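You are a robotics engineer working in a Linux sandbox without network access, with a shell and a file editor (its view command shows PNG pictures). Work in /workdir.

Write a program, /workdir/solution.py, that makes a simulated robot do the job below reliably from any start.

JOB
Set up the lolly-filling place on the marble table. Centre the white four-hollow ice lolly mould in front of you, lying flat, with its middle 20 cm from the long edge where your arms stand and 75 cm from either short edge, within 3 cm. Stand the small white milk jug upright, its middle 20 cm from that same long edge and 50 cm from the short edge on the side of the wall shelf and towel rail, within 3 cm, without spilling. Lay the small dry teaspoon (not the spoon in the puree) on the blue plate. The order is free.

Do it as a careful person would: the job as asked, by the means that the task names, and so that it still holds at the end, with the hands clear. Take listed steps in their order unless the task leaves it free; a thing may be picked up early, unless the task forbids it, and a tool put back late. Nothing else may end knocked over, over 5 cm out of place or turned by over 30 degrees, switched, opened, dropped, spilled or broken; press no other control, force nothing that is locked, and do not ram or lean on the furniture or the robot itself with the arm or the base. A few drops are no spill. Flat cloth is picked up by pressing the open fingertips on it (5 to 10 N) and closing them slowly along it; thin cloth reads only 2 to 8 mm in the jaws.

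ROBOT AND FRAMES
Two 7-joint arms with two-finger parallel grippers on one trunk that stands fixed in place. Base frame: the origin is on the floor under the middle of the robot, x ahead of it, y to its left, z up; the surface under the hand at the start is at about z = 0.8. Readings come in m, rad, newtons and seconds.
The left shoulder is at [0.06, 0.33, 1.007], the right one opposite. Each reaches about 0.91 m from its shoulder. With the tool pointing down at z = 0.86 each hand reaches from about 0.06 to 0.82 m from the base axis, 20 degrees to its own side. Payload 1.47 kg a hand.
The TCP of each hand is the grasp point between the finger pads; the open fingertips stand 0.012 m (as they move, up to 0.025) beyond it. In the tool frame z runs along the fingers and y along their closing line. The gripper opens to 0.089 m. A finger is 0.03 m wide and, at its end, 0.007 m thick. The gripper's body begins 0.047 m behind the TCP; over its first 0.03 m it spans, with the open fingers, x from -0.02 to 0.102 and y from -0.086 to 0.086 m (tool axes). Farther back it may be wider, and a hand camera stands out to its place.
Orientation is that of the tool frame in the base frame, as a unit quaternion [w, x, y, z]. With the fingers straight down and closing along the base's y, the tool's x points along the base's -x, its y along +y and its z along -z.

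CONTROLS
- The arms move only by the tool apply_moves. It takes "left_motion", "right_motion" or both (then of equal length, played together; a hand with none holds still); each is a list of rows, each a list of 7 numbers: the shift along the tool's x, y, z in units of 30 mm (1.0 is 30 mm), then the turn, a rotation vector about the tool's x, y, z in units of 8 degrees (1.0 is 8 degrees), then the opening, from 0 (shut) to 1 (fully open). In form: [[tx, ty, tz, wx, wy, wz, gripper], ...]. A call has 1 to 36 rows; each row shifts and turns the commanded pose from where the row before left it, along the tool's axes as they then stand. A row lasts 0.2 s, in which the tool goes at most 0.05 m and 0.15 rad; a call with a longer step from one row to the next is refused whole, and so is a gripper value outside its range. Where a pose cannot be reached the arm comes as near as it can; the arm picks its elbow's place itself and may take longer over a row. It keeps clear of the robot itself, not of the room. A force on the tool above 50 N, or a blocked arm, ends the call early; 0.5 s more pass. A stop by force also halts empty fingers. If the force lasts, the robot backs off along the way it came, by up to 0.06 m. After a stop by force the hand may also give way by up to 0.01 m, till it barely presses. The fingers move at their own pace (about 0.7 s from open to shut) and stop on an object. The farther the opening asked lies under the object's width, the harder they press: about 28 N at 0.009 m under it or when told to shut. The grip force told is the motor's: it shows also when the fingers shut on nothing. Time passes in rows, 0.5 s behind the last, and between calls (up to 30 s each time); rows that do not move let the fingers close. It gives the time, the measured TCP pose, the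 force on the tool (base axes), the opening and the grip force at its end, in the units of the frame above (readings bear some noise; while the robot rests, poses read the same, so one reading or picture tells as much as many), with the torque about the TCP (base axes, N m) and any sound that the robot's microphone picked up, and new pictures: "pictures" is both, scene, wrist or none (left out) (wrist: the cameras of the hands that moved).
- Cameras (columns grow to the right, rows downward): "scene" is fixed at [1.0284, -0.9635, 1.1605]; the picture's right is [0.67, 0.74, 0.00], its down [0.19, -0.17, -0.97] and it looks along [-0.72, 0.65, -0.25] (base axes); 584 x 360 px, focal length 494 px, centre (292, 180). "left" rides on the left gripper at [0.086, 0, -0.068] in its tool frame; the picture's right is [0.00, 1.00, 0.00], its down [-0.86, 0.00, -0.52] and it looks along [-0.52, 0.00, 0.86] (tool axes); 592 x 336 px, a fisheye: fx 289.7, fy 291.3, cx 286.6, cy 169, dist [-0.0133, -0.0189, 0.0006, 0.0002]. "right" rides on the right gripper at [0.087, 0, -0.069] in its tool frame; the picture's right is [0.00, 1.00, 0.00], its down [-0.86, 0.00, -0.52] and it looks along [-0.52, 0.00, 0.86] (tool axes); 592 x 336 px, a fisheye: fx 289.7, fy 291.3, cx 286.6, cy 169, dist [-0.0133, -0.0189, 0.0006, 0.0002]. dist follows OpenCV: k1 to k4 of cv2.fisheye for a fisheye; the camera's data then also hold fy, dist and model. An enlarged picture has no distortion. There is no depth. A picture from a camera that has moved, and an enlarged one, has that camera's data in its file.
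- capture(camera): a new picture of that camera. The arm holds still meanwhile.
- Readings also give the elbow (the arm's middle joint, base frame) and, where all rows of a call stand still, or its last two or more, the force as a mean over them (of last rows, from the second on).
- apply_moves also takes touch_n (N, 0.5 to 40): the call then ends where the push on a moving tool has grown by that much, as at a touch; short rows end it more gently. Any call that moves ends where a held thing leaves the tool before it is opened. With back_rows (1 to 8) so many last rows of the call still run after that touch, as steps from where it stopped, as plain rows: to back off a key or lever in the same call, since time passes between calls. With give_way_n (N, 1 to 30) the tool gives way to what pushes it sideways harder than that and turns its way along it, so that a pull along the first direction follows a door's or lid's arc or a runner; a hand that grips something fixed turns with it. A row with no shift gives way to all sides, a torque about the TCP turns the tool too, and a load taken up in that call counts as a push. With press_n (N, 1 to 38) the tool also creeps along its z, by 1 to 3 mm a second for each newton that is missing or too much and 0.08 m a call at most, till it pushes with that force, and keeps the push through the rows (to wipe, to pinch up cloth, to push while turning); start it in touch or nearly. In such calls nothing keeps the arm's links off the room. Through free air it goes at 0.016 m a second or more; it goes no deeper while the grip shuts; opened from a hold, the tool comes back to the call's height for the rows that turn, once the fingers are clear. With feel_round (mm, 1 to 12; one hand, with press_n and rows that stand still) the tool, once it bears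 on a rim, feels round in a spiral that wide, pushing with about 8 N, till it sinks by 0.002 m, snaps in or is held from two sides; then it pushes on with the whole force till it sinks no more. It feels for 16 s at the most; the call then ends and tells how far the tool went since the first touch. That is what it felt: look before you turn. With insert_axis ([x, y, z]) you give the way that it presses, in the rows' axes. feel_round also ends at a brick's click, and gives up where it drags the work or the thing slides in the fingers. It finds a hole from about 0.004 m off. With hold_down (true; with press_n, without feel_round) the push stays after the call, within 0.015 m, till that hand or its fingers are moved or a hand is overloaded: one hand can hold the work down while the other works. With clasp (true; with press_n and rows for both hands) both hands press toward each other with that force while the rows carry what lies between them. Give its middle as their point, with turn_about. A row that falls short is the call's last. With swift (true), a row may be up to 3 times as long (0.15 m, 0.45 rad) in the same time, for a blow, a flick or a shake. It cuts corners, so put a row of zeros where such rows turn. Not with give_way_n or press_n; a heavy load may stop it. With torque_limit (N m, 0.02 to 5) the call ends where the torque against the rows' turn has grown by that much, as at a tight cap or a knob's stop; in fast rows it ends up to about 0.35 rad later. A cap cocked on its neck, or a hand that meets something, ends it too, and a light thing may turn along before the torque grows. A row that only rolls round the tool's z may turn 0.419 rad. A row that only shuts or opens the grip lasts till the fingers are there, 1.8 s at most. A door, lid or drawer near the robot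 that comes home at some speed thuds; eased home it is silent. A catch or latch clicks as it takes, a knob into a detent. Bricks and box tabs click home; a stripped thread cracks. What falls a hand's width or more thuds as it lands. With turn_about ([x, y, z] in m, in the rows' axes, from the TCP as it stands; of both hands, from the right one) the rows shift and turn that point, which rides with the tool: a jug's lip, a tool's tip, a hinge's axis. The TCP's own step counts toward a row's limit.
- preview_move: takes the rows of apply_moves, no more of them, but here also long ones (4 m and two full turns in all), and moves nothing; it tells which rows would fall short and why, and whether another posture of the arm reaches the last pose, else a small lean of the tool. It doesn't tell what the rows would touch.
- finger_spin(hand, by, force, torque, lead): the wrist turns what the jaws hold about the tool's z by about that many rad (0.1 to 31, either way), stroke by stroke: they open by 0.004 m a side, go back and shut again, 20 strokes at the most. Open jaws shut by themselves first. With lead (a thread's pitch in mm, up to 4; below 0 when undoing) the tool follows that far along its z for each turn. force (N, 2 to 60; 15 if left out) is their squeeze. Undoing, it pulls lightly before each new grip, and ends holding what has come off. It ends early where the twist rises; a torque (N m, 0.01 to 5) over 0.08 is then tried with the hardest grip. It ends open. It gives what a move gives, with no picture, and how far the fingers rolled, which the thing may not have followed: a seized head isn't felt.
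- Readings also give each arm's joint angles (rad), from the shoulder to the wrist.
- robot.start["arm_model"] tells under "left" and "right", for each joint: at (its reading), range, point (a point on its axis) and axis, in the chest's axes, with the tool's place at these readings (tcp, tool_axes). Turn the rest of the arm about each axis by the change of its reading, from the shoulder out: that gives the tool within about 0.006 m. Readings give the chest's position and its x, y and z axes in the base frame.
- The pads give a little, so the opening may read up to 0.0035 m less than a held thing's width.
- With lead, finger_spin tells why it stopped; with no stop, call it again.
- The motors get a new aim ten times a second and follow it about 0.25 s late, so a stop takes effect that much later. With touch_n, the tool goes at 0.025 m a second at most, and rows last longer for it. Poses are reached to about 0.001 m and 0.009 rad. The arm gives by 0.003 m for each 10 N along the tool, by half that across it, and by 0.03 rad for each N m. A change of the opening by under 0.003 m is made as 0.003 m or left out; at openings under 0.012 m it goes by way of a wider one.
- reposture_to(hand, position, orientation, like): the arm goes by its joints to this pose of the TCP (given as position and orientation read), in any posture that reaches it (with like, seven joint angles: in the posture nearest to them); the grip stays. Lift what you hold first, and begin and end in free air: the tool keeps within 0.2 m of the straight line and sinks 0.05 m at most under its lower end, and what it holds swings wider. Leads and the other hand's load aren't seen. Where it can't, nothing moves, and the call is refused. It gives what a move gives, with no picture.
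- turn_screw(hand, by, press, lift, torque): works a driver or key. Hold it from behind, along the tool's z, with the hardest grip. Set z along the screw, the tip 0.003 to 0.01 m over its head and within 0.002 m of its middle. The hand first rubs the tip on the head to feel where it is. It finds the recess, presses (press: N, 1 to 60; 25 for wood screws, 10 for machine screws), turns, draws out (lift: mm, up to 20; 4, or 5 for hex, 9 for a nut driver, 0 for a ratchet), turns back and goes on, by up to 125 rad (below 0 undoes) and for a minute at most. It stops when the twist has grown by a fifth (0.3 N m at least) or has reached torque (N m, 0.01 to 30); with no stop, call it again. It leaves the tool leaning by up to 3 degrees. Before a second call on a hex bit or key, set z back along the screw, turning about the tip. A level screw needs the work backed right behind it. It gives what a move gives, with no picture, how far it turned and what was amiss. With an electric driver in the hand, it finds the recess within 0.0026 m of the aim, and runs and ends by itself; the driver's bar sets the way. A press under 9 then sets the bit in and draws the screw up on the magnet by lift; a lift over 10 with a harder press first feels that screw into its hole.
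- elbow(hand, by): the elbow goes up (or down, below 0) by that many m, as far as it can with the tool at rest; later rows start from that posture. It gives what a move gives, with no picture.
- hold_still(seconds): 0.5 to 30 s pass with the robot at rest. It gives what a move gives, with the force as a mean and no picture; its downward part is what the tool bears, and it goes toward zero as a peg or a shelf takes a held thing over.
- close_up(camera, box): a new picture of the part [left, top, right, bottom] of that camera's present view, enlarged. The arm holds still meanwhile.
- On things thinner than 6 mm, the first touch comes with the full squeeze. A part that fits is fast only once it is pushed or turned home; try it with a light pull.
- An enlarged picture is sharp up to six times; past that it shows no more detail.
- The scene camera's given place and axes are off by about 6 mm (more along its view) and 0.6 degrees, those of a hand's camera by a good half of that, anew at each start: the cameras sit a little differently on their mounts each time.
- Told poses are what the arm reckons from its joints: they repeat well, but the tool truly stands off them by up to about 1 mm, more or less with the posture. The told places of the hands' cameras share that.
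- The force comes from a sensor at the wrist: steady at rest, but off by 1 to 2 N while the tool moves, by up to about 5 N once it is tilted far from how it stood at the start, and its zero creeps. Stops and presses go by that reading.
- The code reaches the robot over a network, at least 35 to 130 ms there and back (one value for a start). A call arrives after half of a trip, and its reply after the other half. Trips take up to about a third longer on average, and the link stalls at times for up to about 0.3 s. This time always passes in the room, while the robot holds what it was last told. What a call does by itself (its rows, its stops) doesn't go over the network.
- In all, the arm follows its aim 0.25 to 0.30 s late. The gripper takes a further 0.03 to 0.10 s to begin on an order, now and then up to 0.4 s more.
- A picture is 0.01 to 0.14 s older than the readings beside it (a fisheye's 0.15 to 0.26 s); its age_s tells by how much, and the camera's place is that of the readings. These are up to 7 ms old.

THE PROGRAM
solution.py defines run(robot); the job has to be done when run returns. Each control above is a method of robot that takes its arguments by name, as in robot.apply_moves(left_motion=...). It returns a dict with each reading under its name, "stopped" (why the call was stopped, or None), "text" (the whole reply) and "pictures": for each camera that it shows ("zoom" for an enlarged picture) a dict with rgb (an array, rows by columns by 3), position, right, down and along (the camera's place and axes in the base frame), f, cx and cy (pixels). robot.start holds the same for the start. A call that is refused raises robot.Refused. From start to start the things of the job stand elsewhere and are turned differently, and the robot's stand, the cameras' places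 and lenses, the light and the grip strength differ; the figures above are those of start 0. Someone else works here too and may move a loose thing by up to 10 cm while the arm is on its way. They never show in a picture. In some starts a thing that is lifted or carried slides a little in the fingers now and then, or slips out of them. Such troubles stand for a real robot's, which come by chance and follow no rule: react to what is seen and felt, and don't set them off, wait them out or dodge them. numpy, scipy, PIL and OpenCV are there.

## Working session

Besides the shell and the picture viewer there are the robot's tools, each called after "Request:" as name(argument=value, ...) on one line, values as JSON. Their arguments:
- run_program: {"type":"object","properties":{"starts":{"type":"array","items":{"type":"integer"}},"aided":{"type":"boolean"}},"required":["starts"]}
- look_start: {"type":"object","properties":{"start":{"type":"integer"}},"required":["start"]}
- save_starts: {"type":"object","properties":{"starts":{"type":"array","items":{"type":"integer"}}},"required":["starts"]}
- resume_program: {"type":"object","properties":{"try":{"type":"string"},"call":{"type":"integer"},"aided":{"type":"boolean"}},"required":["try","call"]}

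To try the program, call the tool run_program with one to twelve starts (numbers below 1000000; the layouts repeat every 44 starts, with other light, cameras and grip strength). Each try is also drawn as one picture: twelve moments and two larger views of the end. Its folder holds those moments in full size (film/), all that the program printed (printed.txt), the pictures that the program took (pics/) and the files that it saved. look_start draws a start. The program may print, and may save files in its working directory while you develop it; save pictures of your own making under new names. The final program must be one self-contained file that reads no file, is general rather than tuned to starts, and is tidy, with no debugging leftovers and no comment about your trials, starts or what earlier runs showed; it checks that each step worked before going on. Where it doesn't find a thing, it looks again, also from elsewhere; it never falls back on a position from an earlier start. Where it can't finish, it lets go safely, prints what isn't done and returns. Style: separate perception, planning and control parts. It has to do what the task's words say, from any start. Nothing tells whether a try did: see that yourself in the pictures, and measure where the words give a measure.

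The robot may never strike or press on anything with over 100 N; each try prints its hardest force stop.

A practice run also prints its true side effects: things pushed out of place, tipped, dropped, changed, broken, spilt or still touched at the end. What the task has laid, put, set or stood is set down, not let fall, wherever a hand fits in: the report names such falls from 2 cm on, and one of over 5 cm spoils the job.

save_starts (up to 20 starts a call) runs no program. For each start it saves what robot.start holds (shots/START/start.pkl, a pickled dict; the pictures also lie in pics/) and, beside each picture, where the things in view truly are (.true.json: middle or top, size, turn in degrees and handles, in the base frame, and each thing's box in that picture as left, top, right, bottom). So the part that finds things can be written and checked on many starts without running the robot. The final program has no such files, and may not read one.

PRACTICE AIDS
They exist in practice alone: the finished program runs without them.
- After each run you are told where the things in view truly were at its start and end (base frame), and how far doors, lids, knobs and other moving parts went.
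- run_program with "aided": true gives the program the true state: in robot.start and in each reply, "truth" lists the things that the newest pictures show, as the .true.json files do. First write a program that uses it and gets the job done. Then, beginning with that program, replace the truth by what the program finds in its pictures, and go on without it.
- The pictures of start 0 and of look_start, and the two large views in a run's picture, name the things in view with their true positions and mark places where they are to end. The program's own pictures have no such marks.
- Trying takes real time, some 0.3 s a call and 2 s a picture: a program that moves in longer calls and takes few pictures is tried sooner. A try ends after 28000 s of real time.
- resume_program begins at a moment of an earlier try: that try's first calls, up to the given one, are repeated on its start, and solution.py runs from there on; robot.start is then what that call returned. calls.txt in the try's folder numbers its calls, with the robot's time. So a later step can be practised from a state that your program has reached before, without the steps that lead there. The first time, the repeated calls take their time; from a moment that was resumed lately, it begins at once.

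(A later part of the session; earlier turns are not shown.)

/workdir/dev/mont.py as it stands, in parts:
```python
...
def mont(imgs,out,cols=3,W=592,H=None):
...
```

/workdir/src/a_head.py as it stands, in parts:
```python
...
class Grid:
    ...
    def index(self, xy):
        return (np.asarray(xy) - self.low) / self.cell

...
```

Request:
run_program(starts=[44,51,58,60], aided=true)

```text
start 44: the program ran to its end; ended at 453 s after 207 calls; force stops 0; side effects: none; picture: runs/017_start44/film.png
truly, at the start (base frame, m): milk jug middle [0.3, -0.468, 0.85], turned -90.0 degrees; marble table top [0.6, -0.05, 0.8], turned -90.0 degrees; teaspoon middle [0.65, -0.3, 0.807], turned -90.0 degrees; dessert plate top [0.38, 0.23, 0.806], turned -90.0 degrees; ice lolly mould middle [0.604, -0.122, 0.813], turned -137.0 degrees; lolly stick middle [0.514, -0.435, 0.821], turned -87.0 degrees; lolly stick middle [0.534, -0.435, 0.821], turned -92.0 degrees; lolly stick middle [0.555, -0.435, 0.821], turned -88.0 degrees; saucer middle [0.545, -0.435, 0.81], turned -90.0 degrees; lolly stick middle [0.576, -0.435, 0.821], turned -94.0 degrees; spoon middle [0.619, 0.146, 0.857], turned -50.0 degrees; bowl middle [0.652, 0.107, 0.837], turned -90.0 degrees; side plate middle [0.38, 0.23, 0.81], turned -90.0 degrees; lettuce middle [0.808, 0.069, 0.844], turned -90.0 degrees
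truly, at the end (base frame, m): milk jug middle [0.3, -0.468, 0.85], turned -90.0 degrees; marble table top [0.6, -0.05, 0.8], turned -90.0 degrees; teaspoon middle [0.381, 0.227, 0.813], turned -10.0 degrees; dessert plate top [0.379, 0.23, 0.806], turned -89.0 degrees; ice lolly mould middle [0.604, -0.122, 0.813], turned -137.0 degrees; banana middle [0.5, 0.58, 0.819], turned -78.0 degrees; dial middle [0.52, 0.42, 0.848], turned to 0.0 degrees (shut 0.0, open 355.0); lolly stick middle [0.514, -0.435, 0.821], turned -87.0 degrees; lolly stick middle [0.534, -0.435, 0.821], turned -92.0 degrees; kitchen timer middle [0.52, 0.42, 0.817], turned -102.0 degrees; lolly stick middle [0.555, -0.435, 0.821], turned -88.0 degrees; saucer middle [0.545, -0.435, 0.81], turned -90.0 degrees; lolly stick middle [0.576, -0.435, 0.821], turned -94.0 degrees; silicone spatula middle [0.57, -0.67, 0.806], turned -8.0 degrees
truly, parts that move: dial turns from 0 (shut) to 355 (open) degrees: 0 at the start, 0 to 0 on the way, 0 at the end; kitchen scale tare button slides from 0 (shut) to 2 (open) mm: -0 at the start, -0 to -0 on the way, -0 at the end
DROP at [-0.0095 -0.0681] 0.069 radial -96 lift 0.03
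  truth ([0.378, 0.18, 0.819], 155.0) belief (array([0.3779, 0.1795]), 154, np.float64(0.65), 0.007)
episode 0 done True goes 2
DROP at [-0.0481 -0.0924] 0.104 radial -128 lift 0.03
  truth ([0.323, 0.142, 0.818], 65.0) belief (array([0.3185, 0.1456]), 63, np.float64(0.74), 0.0)
teaspoon: the jaws closed to 0 mm, which is not its width
teaspoon: the jaws closed to 0 mm, which is not its width
teaspoon: the jaws closed to 0 mm, which is not its width
episode 1 done True goes 4
DROP at [0.0806 0.0252] 0.085 radial -165 lift 0.03
teaspoon: it slipped out of the fingers
  truth ([0.309, 0.203, 0.82], 38.0) belief (array([0.3099, 0.2014]), 38, np.float64(0.71), 0.007)
episode 2 done True goes 1
DROP at [-0.0307  0.0625] 0.07 radial 59 lift 0.03
  truth ([0.404, 0.165, 0.821], -11.0) belief (array([0.4021, 0.1647]), -9, np.float64(0.57), 0.007)
episode 3 done True goes 1

start 51: the program ran to its end; ended at 1009 s after 493 calls; force stops 0; side effects: teaspoon was let fall 3 cm into its place; picture: runs/017_start51/film.png
truly, at the start (base frame, m): milk jug middle [0.3, -0.268, 0.85], turned -90.0 degrees; marble table top [0.6, 0.15, 0.8], turned -90.0 degrees; teaspoon middle [0.65, -0.1, 0.807], turned -90.0 degrees; dessert plate top [0.38, 0.43, 0.806], turned -90.0 degrees; ice lolly mould middle [0.604, 0.078, 0.813], turned -137.0 degrees; lolly stick middle [0.514, -0.235, 0.821], turned -87.0 degrees; spoon middle [0.619, 0.346, 0.857], turned -50.0 degrees; bowl middle [0.652, 0.307, 0.837], turned -90.0 degrees; lolly stick middle [0.534, -0.235, 0.821], turned -92.0 degrees; side plate middle [0.38, 0.43, 0.81], turned -90.0 degrees; lolly stick middle [0.555, -0.235, 0.821], turned -88.0 degrees; saucer middle [0.545, -0.235, 0.81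], turned -90.0 degrees; lolly stick middle [0.576, -0.235, 0.821], turned -94.0 degrees; lettuce middle [0.808, 0.269, 0.844], turned -90.0 degrees
truly, at the end (base frame, m): milk jug middle [0.3, -0.268, 0.85], turned -90.0 degrees; marble table top [0.6, 0.15, 0.8], turned -90.0 degrees; teaspoon middle [0.27, 0.393, 0.807], turned -83.0 degrees; dessert plate top [0.376, 0.436, 0.806], turned -84.0 degrees; ice lolly mould middle [0.604, 0.078, 0.813], turned -137.0 degrees; dial middle [0.52, 0.62, 0.848], turned to 0.0 degrees (shut 0.0, open 355.0); side plate middle [0.376, 0.436, 0.81], turned -84.0 degrees; kitchen timer middle [0.52, 0.62, 0.817], turned -102.0 degrees; banana middle [0.5, 0.78, 0.819], turned -78.0 degrees; silicone spatula middle [0.57, -0.47, 0.806], turned -8.0 degrees
truly, parts that move: dial turns from 0 (shut) to 355 (open) degrees: 0 at the start, 0 to 0 on the way, 0 at the end
ch is not its width
teaspoon: not made out from above, looking from other sides
teaspoon: the jaws closed to 0 mm, which is not its width
teaspoon: not made out from above, looking from other sides
teaspoon: the jaws closed to 0 mm, which is not its width
teaspoon: not made out from above, looking from other sides
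teaspoon: the jaws closed to 0 mm, which is not its width
teaspoon: not made out from above, looking from other sides
teaspoon: it slipped out of the fingers
episode 2 done True goes 5
DROP at [0.1065 0.0472] 0.116 radial 62 lift 0.03
teaspoon: not made out from above, looking from other sides
  truth ([0.27, 0.393, 0.807], -83.0) belief (array([0.2729, 0.3954]), -86, np.float64(0.43), 0.0)
teaspoon: not made out from above, looking from other sides
teaspoon: it does not show where it was
teaspoon: not made out from above, looking from other sides
teaspoon: not made out from above, looking from other sides
teaspoon: the jaws closed to 0 mm, which is not its width
teaspoon: not made out from above, looking from other sides
teaspoon: not made out from above, looking from other sides
teaspoon: the jaws closed to 0 mm, which is not its width
teaspoon: not made out from above, looking from other sides
teaspoon: not made out from above, looking from other sides
teaspoon: the jaws closed to 0 mm, which is not its width
teaspoon: not made out from above, looking from other sides
teaspoon: not made out from above, looking from other sides
teaspoon: the jaws closed to 0 mm, which is not its width
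teaspoon: not made out from above, looking from other sides
teaspoon: not made out from above, looking from other sides
teaspoon: the jaws closed to 0 mm, which is not its width
teaspoon: not made out from above, looking from other sides
teaspoon: not made out from above, looking from other sides
teaspoon: the jaws closed to 0 mm, which is not its width
teaspoon: not made out from above, looking from other sides
teaspoon: not made out from above, looking from other sides
teaspoon: the jaws closed to 0 mm, which is not its width
teaspoon: not made out from above, looking from other sides
teaspoon: not made out from above, looking from other sides
teaspoon: the jaws closed to 0 mm, which is not its width
teaspoon: not made out from above, looking from other sides
teaspoon: not made out from above, looking from other sides
teaspoon: the jaws closed to 0 mm, which is not its width
teaspoon: not made out from above, looking from other sides
episode 3 done False goes 9

start 58: the program ran to its end; ended at 609 s after 297 calls; force stops 0; side effects: none; picture: runs/017_start58/film.png
truly, at the start (base frame, m): milk jug middle [0.3, -0.418, 0.85], turned -90.0 degrees; marble table top [0.6, 0.0, 0.8], turned -90.0 degrees; teaspoon middle [0.65, -0.25, 0.807], turned -90.0 degrees; dessert plate top [0.38, 0.28, 0.806], turned -90.0 degrees; ice lolly mould middle [0.604, -0.072, 0.813], turned -137.0 degrees; lolly stick middle [0.514, -0.385, 0.821], turned -87.0 degrees; lolly stick middle [0.534, -0.385, 0.821], turned -92.0 degrees; lolly stick middle [0.555, -0.385, 0.821], turned -88.0 degrees; saucer middle [0.545, -0.385, 0.81], turned -90.0 degrees; lolly stick middle [0.576, -0.385, 0.821], turned -94.0 degrees; spoon middle [0.619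, 0.196, 0.857], turned -50.0 degrees; bowl middle [0.652, 0.157, 0.837], turned -90.0 degrees; side plate middle [0.38, 0.28, 0.81], turned -90.0 degrees; lettuce middle [0.808, 0.119, 0.844], turned -90.0 degrees; dial middle [0.52, 0.47, 0.848], turned to 0.0 degrees (shut 0.0, open 355.0); silicone spatula middle [0.57, -0.62, 0.806], turned -8.0 degrees
truly, at the end (base frame, m): milk jug middle [0.3, -0.418, 0.85], turned -90.0 degrees; marble table top [0.6, 0.0, 0.8], turned -90.0 degrees; teaspoon middle [0.299, 0.218, 0.807], turned -65.0 degrees; dessert plate top [0.378, 0.275, 0.806], turned -91.0 degrees; ice lolly mould middle [0.604, -0.072, 0.813], turned -137.0 degrees; banana middle [0.5, 0.63, 0.819], turned -78.0 degrees; dial middle [0.52, 0.47, 0.848], turned to 0.0 degrees (shut 0.0, open 355.0); kitchen timer middle [0.52, 0.47, 0.817], turned -102.0 degrees; lolly stick middle [0.514, -0.385, 0.821], turned -87.0 degrees; lolly stick middle [0.534, -0.385, 0.821], turned -92.0 degrees; silicone spatula middle [0.57, -0.62, 0.806], turned -8.0 degrees; lolly stick middle [0.555, -0.385, 0.821], turned -88.0 degrees; saucer middle [0.545, -0.385, 0.81], turned -90.0 degrees; lolly stick middle [0.576, -0.385, 0.821], turned -94.0 degrees; side plate middle [0.378, 0.275, 0.81], turned -91.0 degrees
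truly, parts that move: dial turns from 0 (shut) to 355 (open) degrees: 0 at the start, 0 to 0 on the way, 0 at the end; kitchen scale tare button slides from 0 (shut) to 2 (open) mm: -0 at the start, -0 to -0 on the way, -0 at the end
DROP at [ 0.0057 -0.1084] 0.109 radial -64 lift 0.03
teaspoon: it does not show where it was
teaspoon: not made out from above, looking from other sides
  truth ([0.617, -0.304, 0.807], -91.0) belief (array([ 0.616 , -0.3056]), -91, np.float64(0.71), 0.0)
episode 0 done True goes 2
DROP at [ 0.0083 -0.0991] 0.099 radial -3 lift 0.03
  truth ([0.392, 0.185, 0.819], -88.0) belief (array([0.3912, 0.1847]), -88, np.float64(0.68), 0.007)
episode 1 done True goes 1
DROP at [0.0003 0.063 ] 0.063 radial 11 lift 0.03
  truth ([0.394, 0.197, 0.82], -72.0) belief (array([0.3942, 0.1976]), -73, np.float64(0.68), 0.007)
episode 2 done True goes 1
DROP at [-0.0806 -0.0637] 0.103 radial 73 lift 0.03
teaspoon: not made out from above, looking from other sides
  truth ([0.299, 0.218, 0.807], -65.0) belief (array([0.3012, 0.218 ]), -64, np.float64(0.45), 0.0)
teaspoon: the jaws closed to 0 mm, which is not its width
teaspoon: not made out from above, looking from other sides
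teaspoon: the jaws closed to 0 mm, which is not its width
teaspoon: the jaws closed to 0 mm, which is not its width
teaspoon: not made out from above, looking from other sides
teaspoon: the jaws closed to 0 mm, which is not its width
teaspoon: not made out from above, looking from other sides
teaspoon: it does not show where it was
teaspoon: not made out from above, looking from other sides
teaspoon: the jaws closed to 0 mm, which is not its width
teaspoon: the jaws closed to 0 mm, which is not its width
teaspoon: the jaws closed to 0 mm, which is not its width
teaspoon: it does not show where it was
teaspoon: not made out from above, looking from other sides
teaspoon: the jaws closed to 0 mm, which is not its width
episode 3 done False goes 9

start 60: the program ran to its end; ended at 360 s after 181 calls; force stops 0; side effects: none; picture: runs/017_start60/film.png
truly, at the start (base frame, m): milk jug middle [0.35, -0.368, 0.85], turned -90.0 degrees; marble table top [0.65, 0.05, 0.8], turned -90.0 degrees; teaspoon middle [0.7, -0.2, 0.807], turned -90.0 degrees; dessert plate top [0.43, 0.33, 0.806], turned -90.0 degrees; ice lolly mould middle [0.654, -0.022, 0.813], turned -137.0 degrees; lolly stick middle [0.564, -0.335, 0.821], turned -87.0 degrees; side plate middle [0.43, 0.33, 0.81], turned -90.0 degrees; lolly stick middle [0.584, -0.335, 0.821], turned -92.0 degrees; lolly stick middle [0.605, -0.335, 0.821], turned -88.0 degrees; saucer middle [0.595, -0.335, 0.81], turned -90.0 degrees; lolly stick middle [0.626, -0.335, 0.821], turned -94.0 degrees; spoon middle [0.669, 0.246, 0.857], turned -50.0 degrees; bowl middle [0.702, 0.207, 0.837], turned -90.0 degrees
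truly, at the end (base frame, m): milk jug middle [0.35, -0.368, 0.85], turned -90.0 degrees; marble table top [0.65, 0.05, 0.8], turned -90.0 degrees; teaspoon middle [0.435, 0.331, 0.813], turned 161.0 degrees; dessert plate top [0.435, 0.332, 0.806], turned -90.0 degrees; ice lolly mould middle [0.654, -0.022, 0.813], turned -137.0 degrees; dial middle [0.57, 0.52, 0.848], turned to 0.0 degrees (shut 0.0, open 355.0); banana middle [0.55, 0.68, 0.819], turned -78.0 degrees; kitchen timer middle [0.57, 0.52, 0.817], turned -102.0 degrees; side plate middle [0.435, 0.332, 0.81], turned -90.0 degrees; silicone spatula middle [0.62, -0.57, 0.806], turned -8.0 degrees; lolly stick middle [0.564, -0.335, 0.821], turned -87.0 degrees; lolly stick middle [0.584, -0.335, 0.821], turned -92.0 degrees
truly, parts that move: dial turns from 0 (shut) to 355 (open) degrees: 0 at the start, 0 to 0 on the way, 0 at the end; kitchen scale tare button slides from 0 (shut) to 2 (open) mm: -0 at the start, -0 to -0 on the way, -0 at the end
DROP at [ 0.0025 -0.0683] 0.068 radial -78 lift 0.03
teaspoon: it does not show where it was
  truth ([0.413, -0.045, 0.807], -173.0) belief (array([ 0.4131, -0.0475]), -173, np.float64(0.73), 0.0)
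episode 0 done True goes 3
DROP at [-0.06   -0.0191] 0.063 radial -16 lift 0.03
  truth ([0.369, 0.309, 0.821], -176.0) belief (array([0.3631, 0.3072]), -176, np.float64(0.65), 0.007)
episode 1 done True goes 1
DROP at [0.0486 0.0705] 0.086 radial -80 lift 0.03
  truth ([0.353, 0.272, 0.82], 137.0) belief (array([0.354 , 0.2677]), 138, np.float64(0.52), 0.007)
teaspoon: not made out from above, looking from other sides
teaspoon: it does not show where it was
episode 2 done True goes 2
DROP at [0.0899 0.0938] 0.13 radial -50 lift 0.03
  truth ([0.334, 0.242, 0.807], 162.0) belief (array([0.3341, 0.2415]), 163, np.float64(0.75), 0.0)
episode 3 done True goes 1
```

```bash
cd /workdir; cat runs/017_start51/printed.txt | cut -c1-150 | head -30; for r in 51 58; do echo == $r; tac runs/017_start$r/trace.txt | sed '/DROP at/q' | tac | cut -c1-215 | sed -n '1,60p'; done
```

```text
DROP at [-0.014  -0.0878] 0.089 radial 81 lift 0.03
  truth ([0.372, 0.333, 0.82], -15.0) belief (array([0.3689, 0.3347]), -15, np.float64(0.61), 0.007)
episode 0 done True goes 2
DROP at [-0.0221  0.112 ] 0.114 radial 23 lift 0.03
  truth ([0.399, 0.327, 0.818], -54.0) belief (array([0.3978, 0.3274]), -53, np.float64(0.58), 0.0)
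teaspoon: the jaws closed to 0 mm, which is not its width
teaspoon: the jaws closed to 0 mm, which is not its width
episode 1 done True goes 3
DROP at [-0.0246 -0.0937] 0.097 radial 18 lift 0.03
  truth ([0.341, 0.345, 0.819], -95.0) belief (array([0.3395, 0.3483]), -94, np.float64(0.64), 0.007)
teaspoon: not made out from above, looking from other sides
teaspoon: the jaws closed to 0 mm, which is not its width
teaspoon: not made out from above, looking from other sides
teaspoon: the jaws closed to 0 mm, which is not its width
teaspoon: not made out from above, looking from other sides
teaspoon: the jaws closed to 0 mm, which is not its width
teaspoon: not made out from above, looking from other sides
teaspoon: the jaws closed to 0 mm, which is not its width
teaspoon: not made out from above, looking from other sides
teaspoon: it slipped out of the fingers
episode 2 done True goes 5
DROP at [0.1065 0.0472] 0.116 radial 62 lift 0.03
teaspoon: not made out from above, looking from other sides
  truth ([0.27, 0.393, 0.807], -83.0) belief (array([0.2729, 0.3954]), -86, np.float64(0.43), 0.0)
teaspoon: not made out from above, looking from other sides
teaspoon: it does not show where it was
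teaspoon: not made out from above, looking from other sides
teaspoon: not made out from above, looking from other sides
teaspoon: the jaws closed to 0 mm, which is not its width
teaspoon: not made out from above, looking from other sides
== 51
>>> DROP at [0.1065 0.0472] 0.116 radial 62 lift 0.03
left to [0.3668 0.4089 0.905 ] v 0.08 t None err [-0.      0.0001 -0.0004]  [-1.2, 0.5, -0.2] 0.0221 q7 0.792 elb 1.2891 462.3 
  look 82 left
    cand [(0.66, [0.372, 0.414], -130), (0.47, [0.4, 0.45], 54)]
  unmoved True
left to [0.3668 0.4089 0.865 ] v 0.025 t 4.0 err [0.0004 0.0002 0.0003]  [-0.8, 0.4, -0.2] 0.0221 q7 0.785 elb 1.2959 465.4 
  look 83 left
    cand [(0.59, [0.372, 0.412], -133), (0.39, [0.326, 0.524], 33)]
  unmoved True
left to [0.3672 0.4091 0.82  ] v 0.008 t 3.0 err [-0.0004  0.      0.0117] stopped in row 23 (left hand): the force on the tool changed [-0.8, 0.5, 0.0] 0.0221 q7 0.766 elb 1.301 470.9 
left to [0.3668 0.4091 0.8327] v 0.01 t None err [0.     0.0001 0.    ]  [-0.9, 0.5, -0.2] 0.0221 q7 0.766 elb 1.3009 471.6 
grip 0.0 0.0064 [-0.8, 0.5, -0.2]
left to [0.3668 0.4092 0.855 ] v 0.03 t None err [ 0.0005  0.0002 -0.0003]  [-0.8, 0.5, -0.6] 0.0064 q7 0.778 elb 1.2979 475.4 
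left to [0.2702 0.3788 0.855 ] v 0.1 t None err [-0.0008  0.0001 -0.0001]  [-0.8, 0.4, -0.7] 0.0064 q7 1.412 elb 1.237 477.8 
grip 0.022 0.0221 [-0.8, 0.4, -0.4]
left to [0.2695 0.3789 0.965 ] v 0.08 t None err [ 0.0009 -0.0001  0.0005]  [-0.8, 0.6, -0.4] 0.0221 q7 1.414 elb 1.2111 482.1 
  look 84 left
    cand [(0.47, [0.275, 0.396], -87), (0.4, [0.279, 0.423], 103), (0.37, [0.28, 0.446], 87)]
    cand [(0.47, [0.274, 0.399], -87), (0.4, [0.279, 0.424], 103), (0.36, [0.28, 0.449], 87)]
    cand [(0.48, [0.274, 0.403], -87), (0.41, [0.279, 0.425], 103), (0.4, [0.278, 0.443], 88)]
  match teaspoon 1 False (0.71, array([0.271 , 0.3868]), -94, 0.007)
>>> teaspoon: not made out from above, looking from other sides
left to [0.271  0.3868 1.03  ] v 0.2 t None err [ 0.0003 -0.0004 -0.0011]  [-0.8, 0.3, -0.2] 0.0888 q7 -0.583 elb 1.153 488.4 
  look 85 left
left to [0.271  0.3868 1.03  ] v 0.2 t None err [ 0.0002 -0.0002  0.0006]  [-1.1, 0.3, -0.2] 0.0888 q7 0.405 elb 1.2011 491.9 
  look 86 left
left to [0.271  0.3868 1.03  ] v 0.2 t None err [ 0.0002 -0.0004 -0.0012]  [-1.0, 0.3, -0.4] 0.0888 q7 1.428 elb 1.222 495.3 
  look 87 left
    cand [(0.43, [0.273, 0.395], -86), (0.33, [0.3, 0.509], -138), (0.32, [0.275, 0.453], 88)]
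    cand [(0.41, [0.274, 0.397], -87), (0.33, [0.302, 0.507], -138), (0.32, [0.285, 0.478], 74)]
    cand [(0.36, [0.276, 0.398], -86), (0.34, [0.279, 0.452], 88), (0.31, [0.287, 0.477], 72)]
  match teaspoon 3 True (0.43, array([0.2729, 0.3954]), -86, 0.0)
== end of go
>>>   truth ([0.27, 0.393, 0.807], -83.0) belief (array([0.2729, 0.3954]), -86, np.float64(0.43), 0.0)
PLAN teaspoon (('left', 3.141592653589793), (0.008, 0), array([0., 0.]), 'floor', 0.02, 1.67, True, 2.63, array([0.3766, 0.4352]), -86, np.float64(0.04))
left to [0.2735 0.3874 0.965 ] v 0.2 t None err [-0.0003  0.0005  0.0001]  [-1.1, 0.2, -0.2] 0.0216 q7 1.491 elb 1.2189 499.5 
  look 88 left
    cand [(0.45, [0.27, 0.396], -82), (0.39, [0.28, 0.449], 87), (0.37, [0.28, 0.423], 103)]
    cand [(0.43, [0.27, 0.4], -81), (0.38, [0.28, 0.45], 87), (0.38, [0.28, 0.423], 103)]
    cand [(0.39, [0.275, 0.404], -89), (0.39, [0.28, 0.425], 103), (0.37, [0.28, 0.454], 87)]
  match teaspoon 1 False (0.43, array([0.2729, 0.3954]), -86, 0.0)
>>> teaspoon: not made out from above, looking from other sides
left to [0.2729 0.3954 1.03  ] v 0.2 t None err [ 0.0003 -0.0006  0.0005]  [-1.0, 0.3, -0.1] 0.0888 q7 -0.607 elb 1.1599 506.2 
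  look 89 left
left to [0.2729 0.3954 1.03  ] v 0.2 t None err [ 0.0001 -0.0001  0.0006]  [-1.2, 0.2, -0.2] 0.0888 q7 0.391 elb 1.207 509.6 
  look 90 left
left to [0.2729 0.3954 1.03  ] v 0.2 t None err [ 0.0003 -0.0004 -0.0006]  [-0.9, 0.4, -0.3] 0.0888 q7 1.412 elb 1.2261 512.9 
  look 91 left
    cand [(0.43, [0.273, 0.395], -86), (0.33, [0.304, 0.512], -140), (0.32, [0.282, 0.475], 75)]
    cand [(0.4, [0.274, 0.397], -86), (0.33, [0.282, 0.471], 76), (0.32, [0.304, 0.508], -140)]
    cand [(0.36, [0.276, 0.399], -86), (0.32, [0.28, 0.455], 87), (0.32, [0.285, 0.472], 76)]
  match teaspoon 3 True (0.43, array([0.2732, 0.3947]), -86, 0.0)
left to [0.2738 0.3867 0.965 ] v 0.2 t None err [0.0006 0.0004 0.0003]  [-1.1, 0.7, 0.1] 0.0221 q7 1.482 elb 1.2209 516.2 
left to [0.2738 0.3867 0.905 ] v 0.08 t None err [-0.0002 -0.0001  0.    ]  [-1.0, 0.3, -0.3] 0.0221 q7 1.477 elb 1.228 518.2 
  look 92 left
    cand [(0.48, [0.271, 0.395], -81), (0.39, [0.364, 0.332], 172)]
  unmoved True
left to [0.2738 0.3867 0.865 ] v 0.025 t 4.0 err [-0.0008  0.0002 -0.0001]  [-1.1, 0.4, -0.5] 0.0221 q7 1.485 elb 1.2417 521.5 
  look 93 left
    cand [(0.45, [0.271, 0.395], -81), (0.44, [0.283, 0.417], -88)]
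== 58
>>> DROP at [-0.0806 -0.0637] 0.103 radial 73 lift 0.03
left to [0.3807 0.2675 0.905 ] v 0.08 t None err [ 0.      0.0005 -0.0002]  [0.4, 0.1, -0.2] 0.0217 q7 -1.321 elb 1.2959 289.5 
  look 47 left
    cand [(0.74, [0.379, 0.276], -88), (0.51, [0.381, 0.312], 88)]
  unmoved True
left to [0.3807 0.2675 0.865 ] v 0.025 t 4.0 err [ 0.0004  0.0001 -0.0001]  [0.1, -0.1, -0.4] 0.0217 q7 -1.312 elb 1.3011 292.6 
  look 48 left
    cand [(0.74, [0.379, 0.274], -88), (0.44, [0.382, 0.311], 87)]
  unmoved True
left to [0.3811 0.2676 0.82  ] v 0.008 t 3.0 err [0.0002 0.     0.0112] stopped in row 25 (left hand): the force on the tool changed [0.5, 0.0, -0.3] 0.0217 q7 -1.316 elb 1.3041 298.5 
left to [0.3813 0.2676 0.8322] v 0.01 t None err [-0.0001  0.     -0.0001]  [0.3, -0.3, -0.7] 0.0217 q7 -1.316 elb 1.3041 299.3 
grip 0.0 0.0063 [0.5, -0.4, -0.5]
left to [0.3813 0.2676 0.855 ] v 0.03 t None err [-0.0005  0.0002 -0.0007]  [0.2, -0.1, -0.6] 0.0063 q7 -1.312 elb 1.302 303.2 
left to [0.3038 0.2076 0.855 ] v 0.1 t None err [-0.0005 -0.0006  0.0006]  [0.3, 0.1, -0.3] 0.0063 q7 -0.806 elb 1.2859 305.4 
grip 0.022 0.022 [0.1, 0.2, -0.4]
left to [0.3036 0.2073 0.965 ] v 0.08 t None err [0.0005 0.0005 0.0005]  [0.1, 0.0, -0.2] 0.022 q7 -0.806 elb 1.2631 309.8 
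  look 49 left
    cand [(0.5, [0.298, 0.223], -62), (0.45, [0.286, 0.243], 126), (0.4, [0.296, 0.229], 138)]
    cand [(0.49, [0.3, 0.217], -64), (0.46, [0.29, 0.234], -75), (0.44, [0.295, 0.227], 133)]
    cand [(0.48, [0.3, 0.215], -64), (0.46, [0.293, 0.232], -77), (0.44, [0.296, 0.223], 133)]
  match teaspoon 1 False (0.69, array([0.3012, 0.2152]), -68, 0.007)
>>> teaspoon: not made out from above, looking from other sides
left to [0.3012 0.2152 1.03  ] v 0.2 t None err [-0.0006 -0.0001  0.0004]  [0.5, -0.1, -0.7] 0.0889 q7 -1.286 elb 1.257 313.1 
  look 50 left
left to [0.3012 0.2152 1.03  ] v 0.2 t None err [ 0.     -0.0001 -0.0003]  [0.3, -0.3, -0.7] 0.0889 q7 -0.176 elb 1.2541 316.5 
  look 51 left
left to [0.3012 0.2152 1.03  ] v 0.2 t None err [ 0.     -0.      0.0001]  [0.5, -0.2, -0.5] 0.0889 q7 0.909 elb 1.2339 320.0 
  look 52 left
    cand [(0.45, [0.301, 0.218], -64), (0.38, [0.297, 0.34], -129), (0.36, [0.287, 0.252], -81)]
    cand [(0.44, [0.301, 0.22], -61), (0.36, [0.297, 0.336], -130), (0.34, [0.286, 0.309], -113)]
    cand [(0.41, [0.301, 0.22], -60), (0.35, [0.295, 0.328], -127), (0.34, [0.474, 0.263], 72)]
  match teaspoon 3 True (0.45, array([0.3012, 0.218 ]), -64, 0.0)
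== end of go
>>>   truth ([0.299, 0.218, 0.807], -65.0) belief (array([0.3012, 0.218 ]), -64, np.float64(0.45), 0.0)
PLAN teaspoon (('left', 0.0), (0.008, 0), array([0., 0.]), 'floor', 0.02, 0.43, True, 1.19, array([0.3809, 0.2793]), -64, np.float64(0.03000000000000002))
right to [ 0.33 -0.58  1.1 ] v 0.2 t None err [0.0004 0.0001 0.    ]  [-0.1, -0.1, 0.1] 0.0889 q7 0.424 elb 1.2599 324.3 
left to [0.3047 0.2108 0.965 ] v 0.2 t None err [-0.0001 -0.0001 -0.0003]  [0.4, -0.1, -0.7] 0.0227 q7 -0.756 elb 1.262 328.7 
  look 53 left
    cand [(0.52, [0.299, 0.217], -64), (0.41, [0.29, 0.24], -77), (0.38, [0.3, 0.219], 135)]
  match teaspoon 1 True (0.52, array([0.2992, 0.2172]), -64, 0.0)
left to [0.3027 0.21   0.905 ] v 0.08 t None err [-0.0003  0.0002 -0.0003]  [0.8, -0.2, -0.5] 0.0224 q7 -0.75 elb 1.271 331.1 
  look 54 left
    cand [(0.51, [0.299, 0.217], -63), (0.47, [0.29, 0.237], -76)]
  unmoved True
left to [0.3027 0.21   0.865 ] v 0.025 t 4.0 err [-0.0003  0.0002  0.    ]  [0.7, -0.1, -0.4] 0.0224 q7 -0.749 elb 1.2819 334.2 
  look 55 left
    cand [(0.54, [0.292, 0.235], -75), (0.51, [0.296, 0.22], -63)]
  unmoved True
left to [0.3024 0.2102 0.82  ] v 0.008 t 3.0 err [0.0009 0.     0.0248] stopped in row 15 (left hand): the force on the tool changed [0.2, -0.1, 0.3] 0.0224 q7 -0.747 elb 1.2881 338.1 
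left to [0.3033 0.2102 0.8458] v 0.01 t None err [-0.0009 -0.0002  0.    ]  [0.6, -0.3, -1.0] 0.0224 q7 -0.747 elb 1.287 338.9 
grip 0.0 0.0 [0.5, -0.2, -0.9]
>>> teaspoon: the jaws closed to 0 mm, which is not its width
grip 0.022 0.022 [0.4, -0.2, -1.2]
left to [0.3033 0.2101 0.965 ] v 0.08 t None err [-0.0005 -0.0002 -0.0002]  [0.4, -0.1, -1.0] 0.022 q7 -0.745 elb 1.2609 345.3 
  look 56 left
    cand [(0.47, [0.3, 0.225], -65), (0.44, [0.29, 0.24], -76), (0.41, [0.297, 0.224], 134)]
    cand [(0.48, [0.301, 0.222], -64), (0.44, [0.291, 0.238], -76), (0.41, [0.287, 0.23], 138)]
    cand [(0.47, [0.302, 0.221], -64), (0.45, [0.294, 0.233], -76), (0.4, [0.297, 0.221], 135)]
  match teaspoon 1 False (0.52, array([0.2993, 0.2171]), -64, 0.0)
>>> teaspoon: not made out from above, looking from other sides
```

```bash
cd /workdir && cat > dev/show.py <<'EOF'
import sys,glob,os,cv2,numpy as np
sys.path.insert(0,'/workdir/dev'); from mont import mont
ims=[]
for a in sys.argv[1:]:
    run,ns=a.split(':'); 
    fs=[f for f in sorted(glob.glob(f'/workdir/runs/{run}/pics/*.png')) if not os.path.basename(f).startswith('000')]
    # map look number -> picture (dev captures for the truth are not looks)
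    order=[]
    for l in open(f'/workdir/runs/{run}/trace.txt'):
        if l.startswith('  look'): order.append(int(l.split()[1]))
        if l.startswith('>>>   truth'): order.append(None)
    for n in ns.split(','):
        im=cv2.imread(fs[order.index(int(n))])[...,::-1].copy(); cv2.putText(im,f'{run} {n}',(70,20),0,0.5,(255,0,0)); ims.append(im)
mont(ims,'/workdir/v.png',2,800)
EOF
python3 dev/show.py 017_start51:88,89 017_start58:53,50; grep -n -B22 "jaws closed" runs/017_start44/trace.txt | grep -E "look|PLAN|t 3.0|grip|jaws|match" | cut -c1-200;  grep -n -B22 "jaws closed" runs/017_start51/trace.txt | grep -E "look|PLAN|t 3.0|grip|jaws|match" | cut -c1-200 | head -50
```

```text
117-  look 26 left
119-  match teaspoon 1 True (0.74, array([0.3185, 0.1456]), 63, 0.0)
122-PLAN teaspoon (('right', 0.0), (0.008, 0), array([0., 0.]), 'floor', 0.02, 0.4, True, 1.15, array([0.3774, 0.2306]), 63, np.float64(0.03000000000000002))
125-  look 27 right
127-  match teaspoon 1 True (0.69, array([0.3245, 0.1381]), 64, 0.0)
129-  look 28 right
133-  look 29 right
136-right to [0.3281 0.1454 0.82  ] v 0.008 t 3.0 err [-0.0005  0.0006  0.0253] stopped in row 15 (right hand): the force on the tool change [-0.3, -0.5, 1.1] 0.0216 q7 0.075 elb 1.2542 209.7 
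138-grip 0.0 0.0 [0.3, 0.4, 2.5]
139:>>> teaspoon: the jaws closed to 0 mm, which is not its width
142-  look 30 right
144-  match teaspoon 1 True (0.7, array([0.325 , 0.1377]), 67, 0.0)
146-PLAN teaspoon (('left', 3.141592653589793), (0.008, 0), array([0., 0.]), 'floor', 0.02, 0.47, True, 1.37, array([0.3774, 0.2306]), 67, np.float64(0.03000000000000002))
149-  look 31 left
151-  match teaspoon 1 True (0.69, array([0.3237, 0.1454]), 67, 0.0)
153-  look 32 left
157-  look 33 left
160-left to [0.3274 0.1522 0.82  ] v 0.008 t 3.0 err [0.     0.0001 0.0251] stopped in row 15 (left hand): the force on the tool changed [0.1, -0.2, 0.4] 0.0216 q7 -1.433 elb 1.3019 239.2 
162-grip 0.0 0.0 [0.9, -0.5, 2.4]
163:>>> teaspoon: the jaws closed to 0 mm, which is not its width
166-  look 34 left
168-  match teaspoon 1 True (0.75, array([0.3222, 0.1463]), 65, 0.0)
170-PLAN teaspoon (('left', 0.0), (0.008, 0), array([0., 0.]), 'floor', 0.02, 0.49, True, 1.25, array([0.3774, 0.2306]), 65, np.float64(0.03000000000000002))
173-  look 35 left
175-  match teaspoon 1 True (0.74, array([0.3218, 0.1394]), 64, 0.0)
177-  look 36 left
181-  look 37 left
184-left to [0.3255 0.1473 0.82  ] v 0.008 t 3.0 err [ 0.0003 -0.0006  0.0253] stopped in row 15 (left hand): the force on the tool changed [0.4, 0.0, 0.6] 0.022 q7 1.374 elb 1.2881 264.8 
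186-grip 0.0 0.0 [0.2, -0.3, 2.7]
187:>>> teaspoon: the jaws closed to 0 mm, which is not its width
113-  look 26 left
115-  match teaspoon 1 True (0.58, array([0.3978, 0.3274]), -53, 0.0)
118-PLAN teaspoon (('left', 0.0), (-0.012, 0), array([0., 0.]), 'floor', 0.02, 0.75, True, 1.54, array([0.3791, 0.4344]), -53, np.float64(0.03000000000000002))
120-  look 27 left
122-  match teaspoon 1 True (0.59, array([0.3954, 0.33  ]), -54, 0.0)
124-  look 28 left
128-  look 29 left
131-left to [0.388  0.3393 0.82  ] v 0.008 t 3.0 err [-0.0001 -0.0003  0.0254] stopped in row 15 (left hand): the force on the tool changed [-0.6, -0.1, 0.1] 0.0221 q7 -0.382 elb 1.255 174.0 
133-grip 0.0 0.0 [0.2, -0.3, 2.3]
134:>>> teaspoon: the jaws closed to 0 mm, which is not its width
135-grip 0.022 0.0221 [-0.5, 0.1, -0.3]
137-  look 30 left
139-  match teaspoon 1 True (0.58, array([0.3892, 0.3261]), -75, 0.0)
141-PLAN teaspoon (('left', 3.141592653589793), (-0.012, 0), array([0., 0.]), 'floor', 0.02, 0.79, True, 1.58, array([0.3791, 0.4344]), -75, np.float64(0.03000000000000002))
143-  look 31 left
145-  match teaspoon 1 True (0.52, array([0.3939, 0.3244]), -77, 0.0)
147-  look 32 left
151-  look 33 left
154-left to [0.3918 0.3365 0.82  ] v 0.008 t 3.0 err [-0.0004  0.0001  0.0255] stopped in row 14 (left hand): the force on the tool changed [-0.7, 0.1, 0.1] 0.0221 q7 1.941 elb 1.3009 197.3 
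156-grip 0.0 0.0 [0.0, -0.3, 2.0]
157:>>> teaspoon: the jaws closed to 0 mm, which is not its width
228-  match teaspoon 1 False (0.64, array([0.3395, 0.3483]), -94, 0.007)
229->>> teaspoon: not made out from above, looking from other sides
231-  look 46 left
233-  look 47 left
235-  look 48 left
237-  match teaspoon 3 True (0.54, array([0.3399, 0.3481]), -93, 0.007)
240-  look 49 left
244-  look 50 left
247-left to [0.3397 0.3404 0.82  ] v 0.008 t 3.0 err [ 0.0004 -0.0001  0.0254] stopped in row 15 (left hand): the force on the tool changed [-0.7, 0.0, 0.3] 0.0216 q7 1.597 elb 1.291 292.1 
249-grip 0.0 0.0 [-0.6, 0.1, 2.3]
250:>>> teaspoon: the jaws closed to 0 mm, which is not its width
262-  look 53 left
264-  look 54 left
266-  match teaspoon 3 True (0.52, array([0.3441, 0.3491]), -110, 0.007)
268-PLAN teaspoon (('left', 0.0), (0.008, 0), array([0., 0.]), 'floor', 0.02, 0.5, True, 1.2, array([0.3763, 0.4368]), -110, np.float64(0.03000000000000002))
270-  look 55 left
272-  match teaspoon 1 True (0.64, array([0.3436, 0.3495]), -111, 0.007)
274-  look 56 left
278-  look 57 left
281-left to [0.3404 0.3421 0.82  ] v 0.008 t 3.0 err [ 0.0005 -0.0001  0.0253] stopped in row 15 (left hand): the force on the tool changed [-1.0, 0.1, 0.3] 0.0216 q7 -1.306 elb 1.2109 330.2 
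283-grip 0.0 0.0 [-0.8, 0.4, 2.2]
284:>>> teaspoon: the jaws closed to 0 mm, which is not its width
300-  look 60 left
302-  look 61 left
304-  look 62 left
308-  match teaspoon 3 True (0.49, array([0.3439, 0.3506]), -106, 0.007)
311-  look 63 left
315-  look 64 left
318-left to [0.3416 0.3432 0.82  ] v 0.008 t 3.0 err [ 0.0005 -0.0001  0.0253] stopped in row 14 (left hand): the force on the tool changed [-0.9, 0.1, 0.2] 0.0216 q7 1.374 elb 1.291 370.4 
```

View /workdir/v.png

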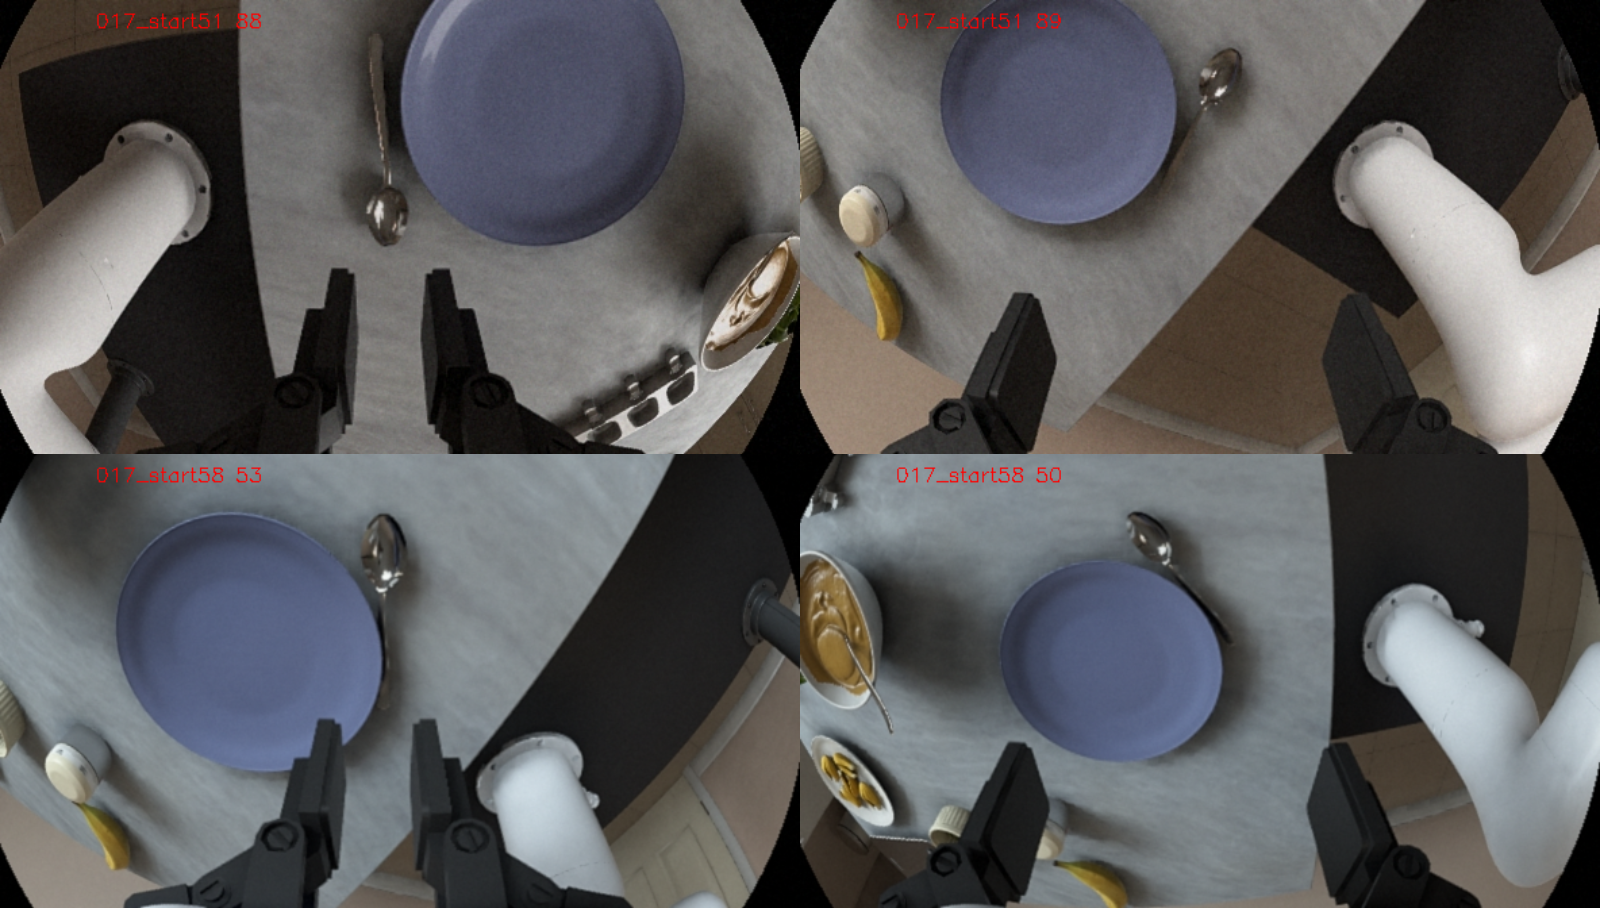

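```bash
cd /workdir && for f in runs/0{09,10,11,12,13,14,15,17}_*/trace.txt; do grep -H -B2 "slipped out" $f | grep -v "slipped out" | cut -c1-220 | sed 's/trace.txt//; s/runs.//' | grep " to "; done
```

```text
009_start12/-right to [ 0.6497 -0.2576  0.835 ] v 0.03 t None err [-0.0002 -0.0001  0.0003]  [0.2, 0.1, -0.6] 0.0064 q7 -1.648 elb 1.223 101.8 
009_start12/-right to [0.3788 0.272  0.855 ] v 0.1 t None err [-0.0279 -0.4406 -0.0166] stopped in row 3 (right hand): the held thing left the tool; [-0.2, -0.4, 1.4] 0.0 q7 0.333 elb 1.297 109.8 
009_start2/-left to [0.713  0.0193 0.851 ] v 0.03 t None err [ 0.0009 -0.0001 -0.0004]  [0.5, 0.2, -1.8] 0.0192 q7 -0.461 elb 1.165 176.7 
009_start2/-left to [0.4798 0.102  0.851 ] v 0.08 t None err [ 0.0743 -0.0227  0.0014] stopped in row 21 (left hand): the held thing left the tool; [0.4, 0.1, 0.1] 0.0 q7 -1.445 elb 1.2592 181.3 
009_start21/-right to [ 0.7462 -0.1633  0.8389] v 0.03 t None err [-0.0003 -0.0001  0.0002]  [0.1, 0.1, -0.2] 0.0065 q7 -1.485 elb 1.156 100.8 
009_start21/-right to [ 0.4372 -0.0866  0.8389] v 0.1 t None err [ 0.1351 -0.0596 -0.0005] stopped in row 22 (right hand): the held thing left the tool [0.1, 0.0, 0.5] 0.0 q7 0.349 elb 1.2611 105.7 
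009_start21/-left to [ 0.624  -0.1509  0.839 ] v 0.03 t None err [0.     0.     0.0002]  [-0.1, 0.1, -0.2] 0.0068 q7 1.29 elb 1.138 135.2 
009_start21/-left to [0.4633 0.3814 0.859 ] v 0.1 t None err [-0.0024 -0.0966 -0.0015] stopped in row 15 (left hand): the held thing left the tool; [0.0, -0.1, 0.1] 0.0 q7 -0.283 elb 1.303 143.4 
009_start23/-left to [ 0.698  -0.0963  0.8414] v 0.03 t None err [-0.0003 -0.0001 -0.0008]  [0.4, -0.1, -1.1] 0.0059 q7 -1.339 elb 1.127 99.4 
009_start23/-left to [0.4287 0.4267 0.8614] v 0.1 t None err [-0.0078 -0.3259 -0.0189] stopped in row 22 (left hand): the held thing left the tool; [-0.1, -0.1, 0.5] 0.0 q7 1.588 elb 1.2228 109.9 
009_start23/-left to [0.668  0.063  0.8499] v 0.03 t None err [ 0.0002 -0.0003  0.0002]  [0.2, 0.3, -1.2] 0.0208 q7 0.019 elb 1.112 182.3 
009_start23/-left to [0.438  0.15   0.8499] v 0.08 t None err [ 0.0681 -0.0402  0.    ] stopped in row 20 (left hand): the held thing left the tool; [-0.3, 0.0, 0.4] 0.0 q7 -0.433 elb 1.1689 186.8 
009_start23/-right to [0.5382 0.1084 0.8499] v 0.03 t None err [ 0.0002 -0.0001 -0.0002]  [-0.3, -0.4, -1.2] 0.02 q7 -0.431 elb 1.188 216.1 
009_start23/-right to [0.438  0.15   0.8499] v 0.08 t None err [ 0.021  -0.023   0.0006] stopped in row 12 (right hand): the held thing left the tool [-0.1, -1.1, 1.3] 0.0 q7 -1.299 elb 1.2149 219.0 
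009_start23/-right to [0.4806 0.1243 0.8499] v 0.03 t None err [0.0003 0.0008 0.0006] stopped in row 6 (right hand): the held thing left the tool; [-0.5, -0.5, 1.2] 0.0 q7 1.951 elb 1.2149 246.6 
010_start13/-right to [ 0.6207 -0.1372  0.8499] v 0.03 t None err [0.     0.0006 0.0003]  [0.3, -0.2, -1.0] 0.0207 q7 1.281 elb 1.2298 146.4 
010_start13/-right to [ 0.386  -0.05    0.8499] v 0.08 t None err [ 0.1012 -0.0804  0.    ] stopped in row 15 (right hand): the held thing left the tool [0.0, -0.1, 0.1] 0.0 q7 2.016 elb 1.2869 149.8 
010_start9/-right to [ 0.7153 -0.1968  0.835 ] v 0.03 t None err [-0.0003 -0.0001 -0.0001]  [-0.2, 0.3, -0.6] 0.0065 q7 1.602 elb 1.137 116.6 
010_start9/-right to [ 0.3837 -0.1493  0.835 ] v 0.1 t None err [0.0006 0.0006 0.0024]  [-0.1, 0.7, 2.5] 0.0 q7 0.731 elb 1.303 123.4 
010_start9/-left to [ 0.6173 -0.0364  0.8499] v 0.03 t None err [0.0002 0.0003 0.0006]  [0.0, -0.4, -1.4] 0.0207 q7 0.016 elb 1.155 187.8 
010_start9/-left to [0.386  0.05   0.8499] v 0.08 t None err [ 0.1665 -0.1227 -0.0002] stopped in row 7 (left hand): the held thing left the tool;  [-0.2, -0.3, 0.0] 0.0 q7 0.162 elb 1.181 189.9 
013_start24/-left to [ 0.6521 -0.0968  0.839 ] v 0.03 t None err [-0.0002 -0.0001 -0.0001]  [0.6, -0.1, 0.2] 0.0063 q7 -1.244 elb 1.1471 104.5 
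013_start24/-left to [0.3794 0.4304 0.859 ] v 0.1 t None err [ 0.1169 -0.5222 -0.0202] stopped in row 22 (left hand): the held thing left the tool; [0.5, 0.1, 0.6] 0.0 q7 0.391 elb 1.242 109.5 
014_start65/-right to [ 0.7447 -0.1683  0.8455] v 0.03 t None err [-0.0005 -0.0002 -0.001 ]  [0.6, -0.5, -0.1] 0.0063 q7 -2.049 elb 1.1979 109.5 
014_start65/-right to [ 0.8337 -0.1617  0.8455] v 0.1 t None err [ 0.0003 -0.0006  0.0005] stopped in row 8 (right hand): the held thing left the tool; [0.6, -0.6, 0.2] 0.0 q7 -1.717 elb 1.1179 111.7 
014_start65/-right to [ 0.813  -0.1629  0.8426] v 0.03 t None err [-0.0001  0.0001  0.0003]  [0.6, -0.2, -0.2] 0.0063 q7 -1.681 elb 1.1259 374.4 
014_start65/-right to [0.4764 0.3613 0.8626] v 0.1 t None err [ 0.2712 -0.3956 -0.0213] stopped in row 10 (right hand): the held thing left the tool [0.7, 0.0, 0.5] 0.0 q7 -1.866 elb 1.138 376.8 
014_start65/-right to [ 0.7881 -0.0738  0.8423] v 0.03 t None err [-0.0004  0.      0.    ]  [0.2, -0.1, -0.1] 0.0061 q7 1.593 elb 1.1141 409.4 
014_start65/-right to [0.638  0.0836 0.8423] v 0.1 t None err [ 0.0745 -0.074  -0.0015] stopped in row 9 (right hand): the held thing left the tool; [0.2, 0.5, -0.3] 0.0 q7 1.154 elb 1.141 411.4 
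014_start75/-right to [ 0.6839 -0.0672  0.8505] v 0.03 t None err [ 0.      0.0001 -0.0001]  [0.1, 0.0, -1.5] 0.02 q7 1.55 elb 1.0719 342.6 
014_start75/-right to [0.4859 0.0983 0.8505] v 0.08 t None err [ 0.1259 -0.101   0.0001] stopped in row 8 (right hand): the held thing left the tool; [0.0, 0.1, 0.2] 0.0 q7 1.768 elb 1.0779 344.7 
015_start49/-right to [ 0.7352 -0.1404  0.8367] v 0.03 t None err [-0.0001  0.0003  0.0016]  [-0.7, -0.4, 3.8] 0.0 q7 -1.548 elb 1.156 263.8 
015_start49/-left to [0.7045 0.0338 0.851 ] v 0.03 t None err [ 0.0002 -0.0004  0.0003]  [0.0, 0.2, -0.9] 0.0196 q7 -0.834 elb 1.1711 369.6 
015_start49/-left to [0.3798 0.148  0.851 ] v 0.08 t None err [ 0.1411 -0.1231  0.001 ] stopped in row 14 (left hand): the held thing left the tool; [-0.5, 0.2, 0.1] 0.0 q7 -0.585 elb 1.2741 372.8 
015_start89/-right to [ 0.7251 -0.1607  0.8508] v 0.03 t None err [-0.0002  0.0004  0.0001]  [0.1, 0.3, -1.9] 0.0195 q7 0.536 elb 1.101 279.0 
015_start89/-right to [ 0.4819 -0.004   0.8508] v 0.08 t None err [ 0.0848 -0.0775  0.0007] stopped in row 14 (right hand): the held thing left the tool [0.1, 0.8, -0.7] 0.0 q7 0.305 elb 1.161 282.5 
015_start98/-right to [ 0.7423 -0.3692  0.8619] v 0.03 t None err [0.0006 0.0004 0.0006]  [-0.4, -0.4, -0.6] 0.0065 q7 -1.693 elb 1.1699 262.6 
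015_start98/-right to [0.4867 0.2226 0.8559] v 0.1 t None err [ 0.1054 -0.6091  0.0063] stopped in row 10 (right hand): the held thing left the tool [-0.1, -0.2, 0.0] 0.0 q7 -1.443 elb 1.2699 265.3 
017_start44/-right to [0.3819 0.2368 0.855 ] v 0.03 t None err [ 0.0001 -0.0002  0.    ]  [0.0, -0.1, 0.5] 0.0064 q7 0.168 elb 1.183 332.1 
017_start44/-right to [0.3079 0.2043 0.855 ] v 0.1 t None err [ 0.0002 -0.001  -0.0007] stopped in row 8 (right hand): the held thing left the tool; [0.1, -0.4, 0.4] 0.0 q7 0.663 elb 1.2338 334.5 
017_start51/-left to [0.3565 0.36   0.855 ] v 0.03 t None err [-0.0004  0.0001  0.0002]  [-0.9, 0.6, -0.5] 0.0076 q7 0.932 elb 1.292 451.1 
017_start51/-left to [0.3842 0.4458 0.855 ] v 0.1 t None err [-0.0019 -0.0083 -0.0002] stopped in row 7 (left hand): the held thing left the tool;  [-0.9, 0.5, 0.0] 0.0 q7 0.689 elb 1.3009 452.9 grep: runs/011_*/trace.txt: No such file or directory
grep: runs/012_*/trace.txt: No such file or directory
```

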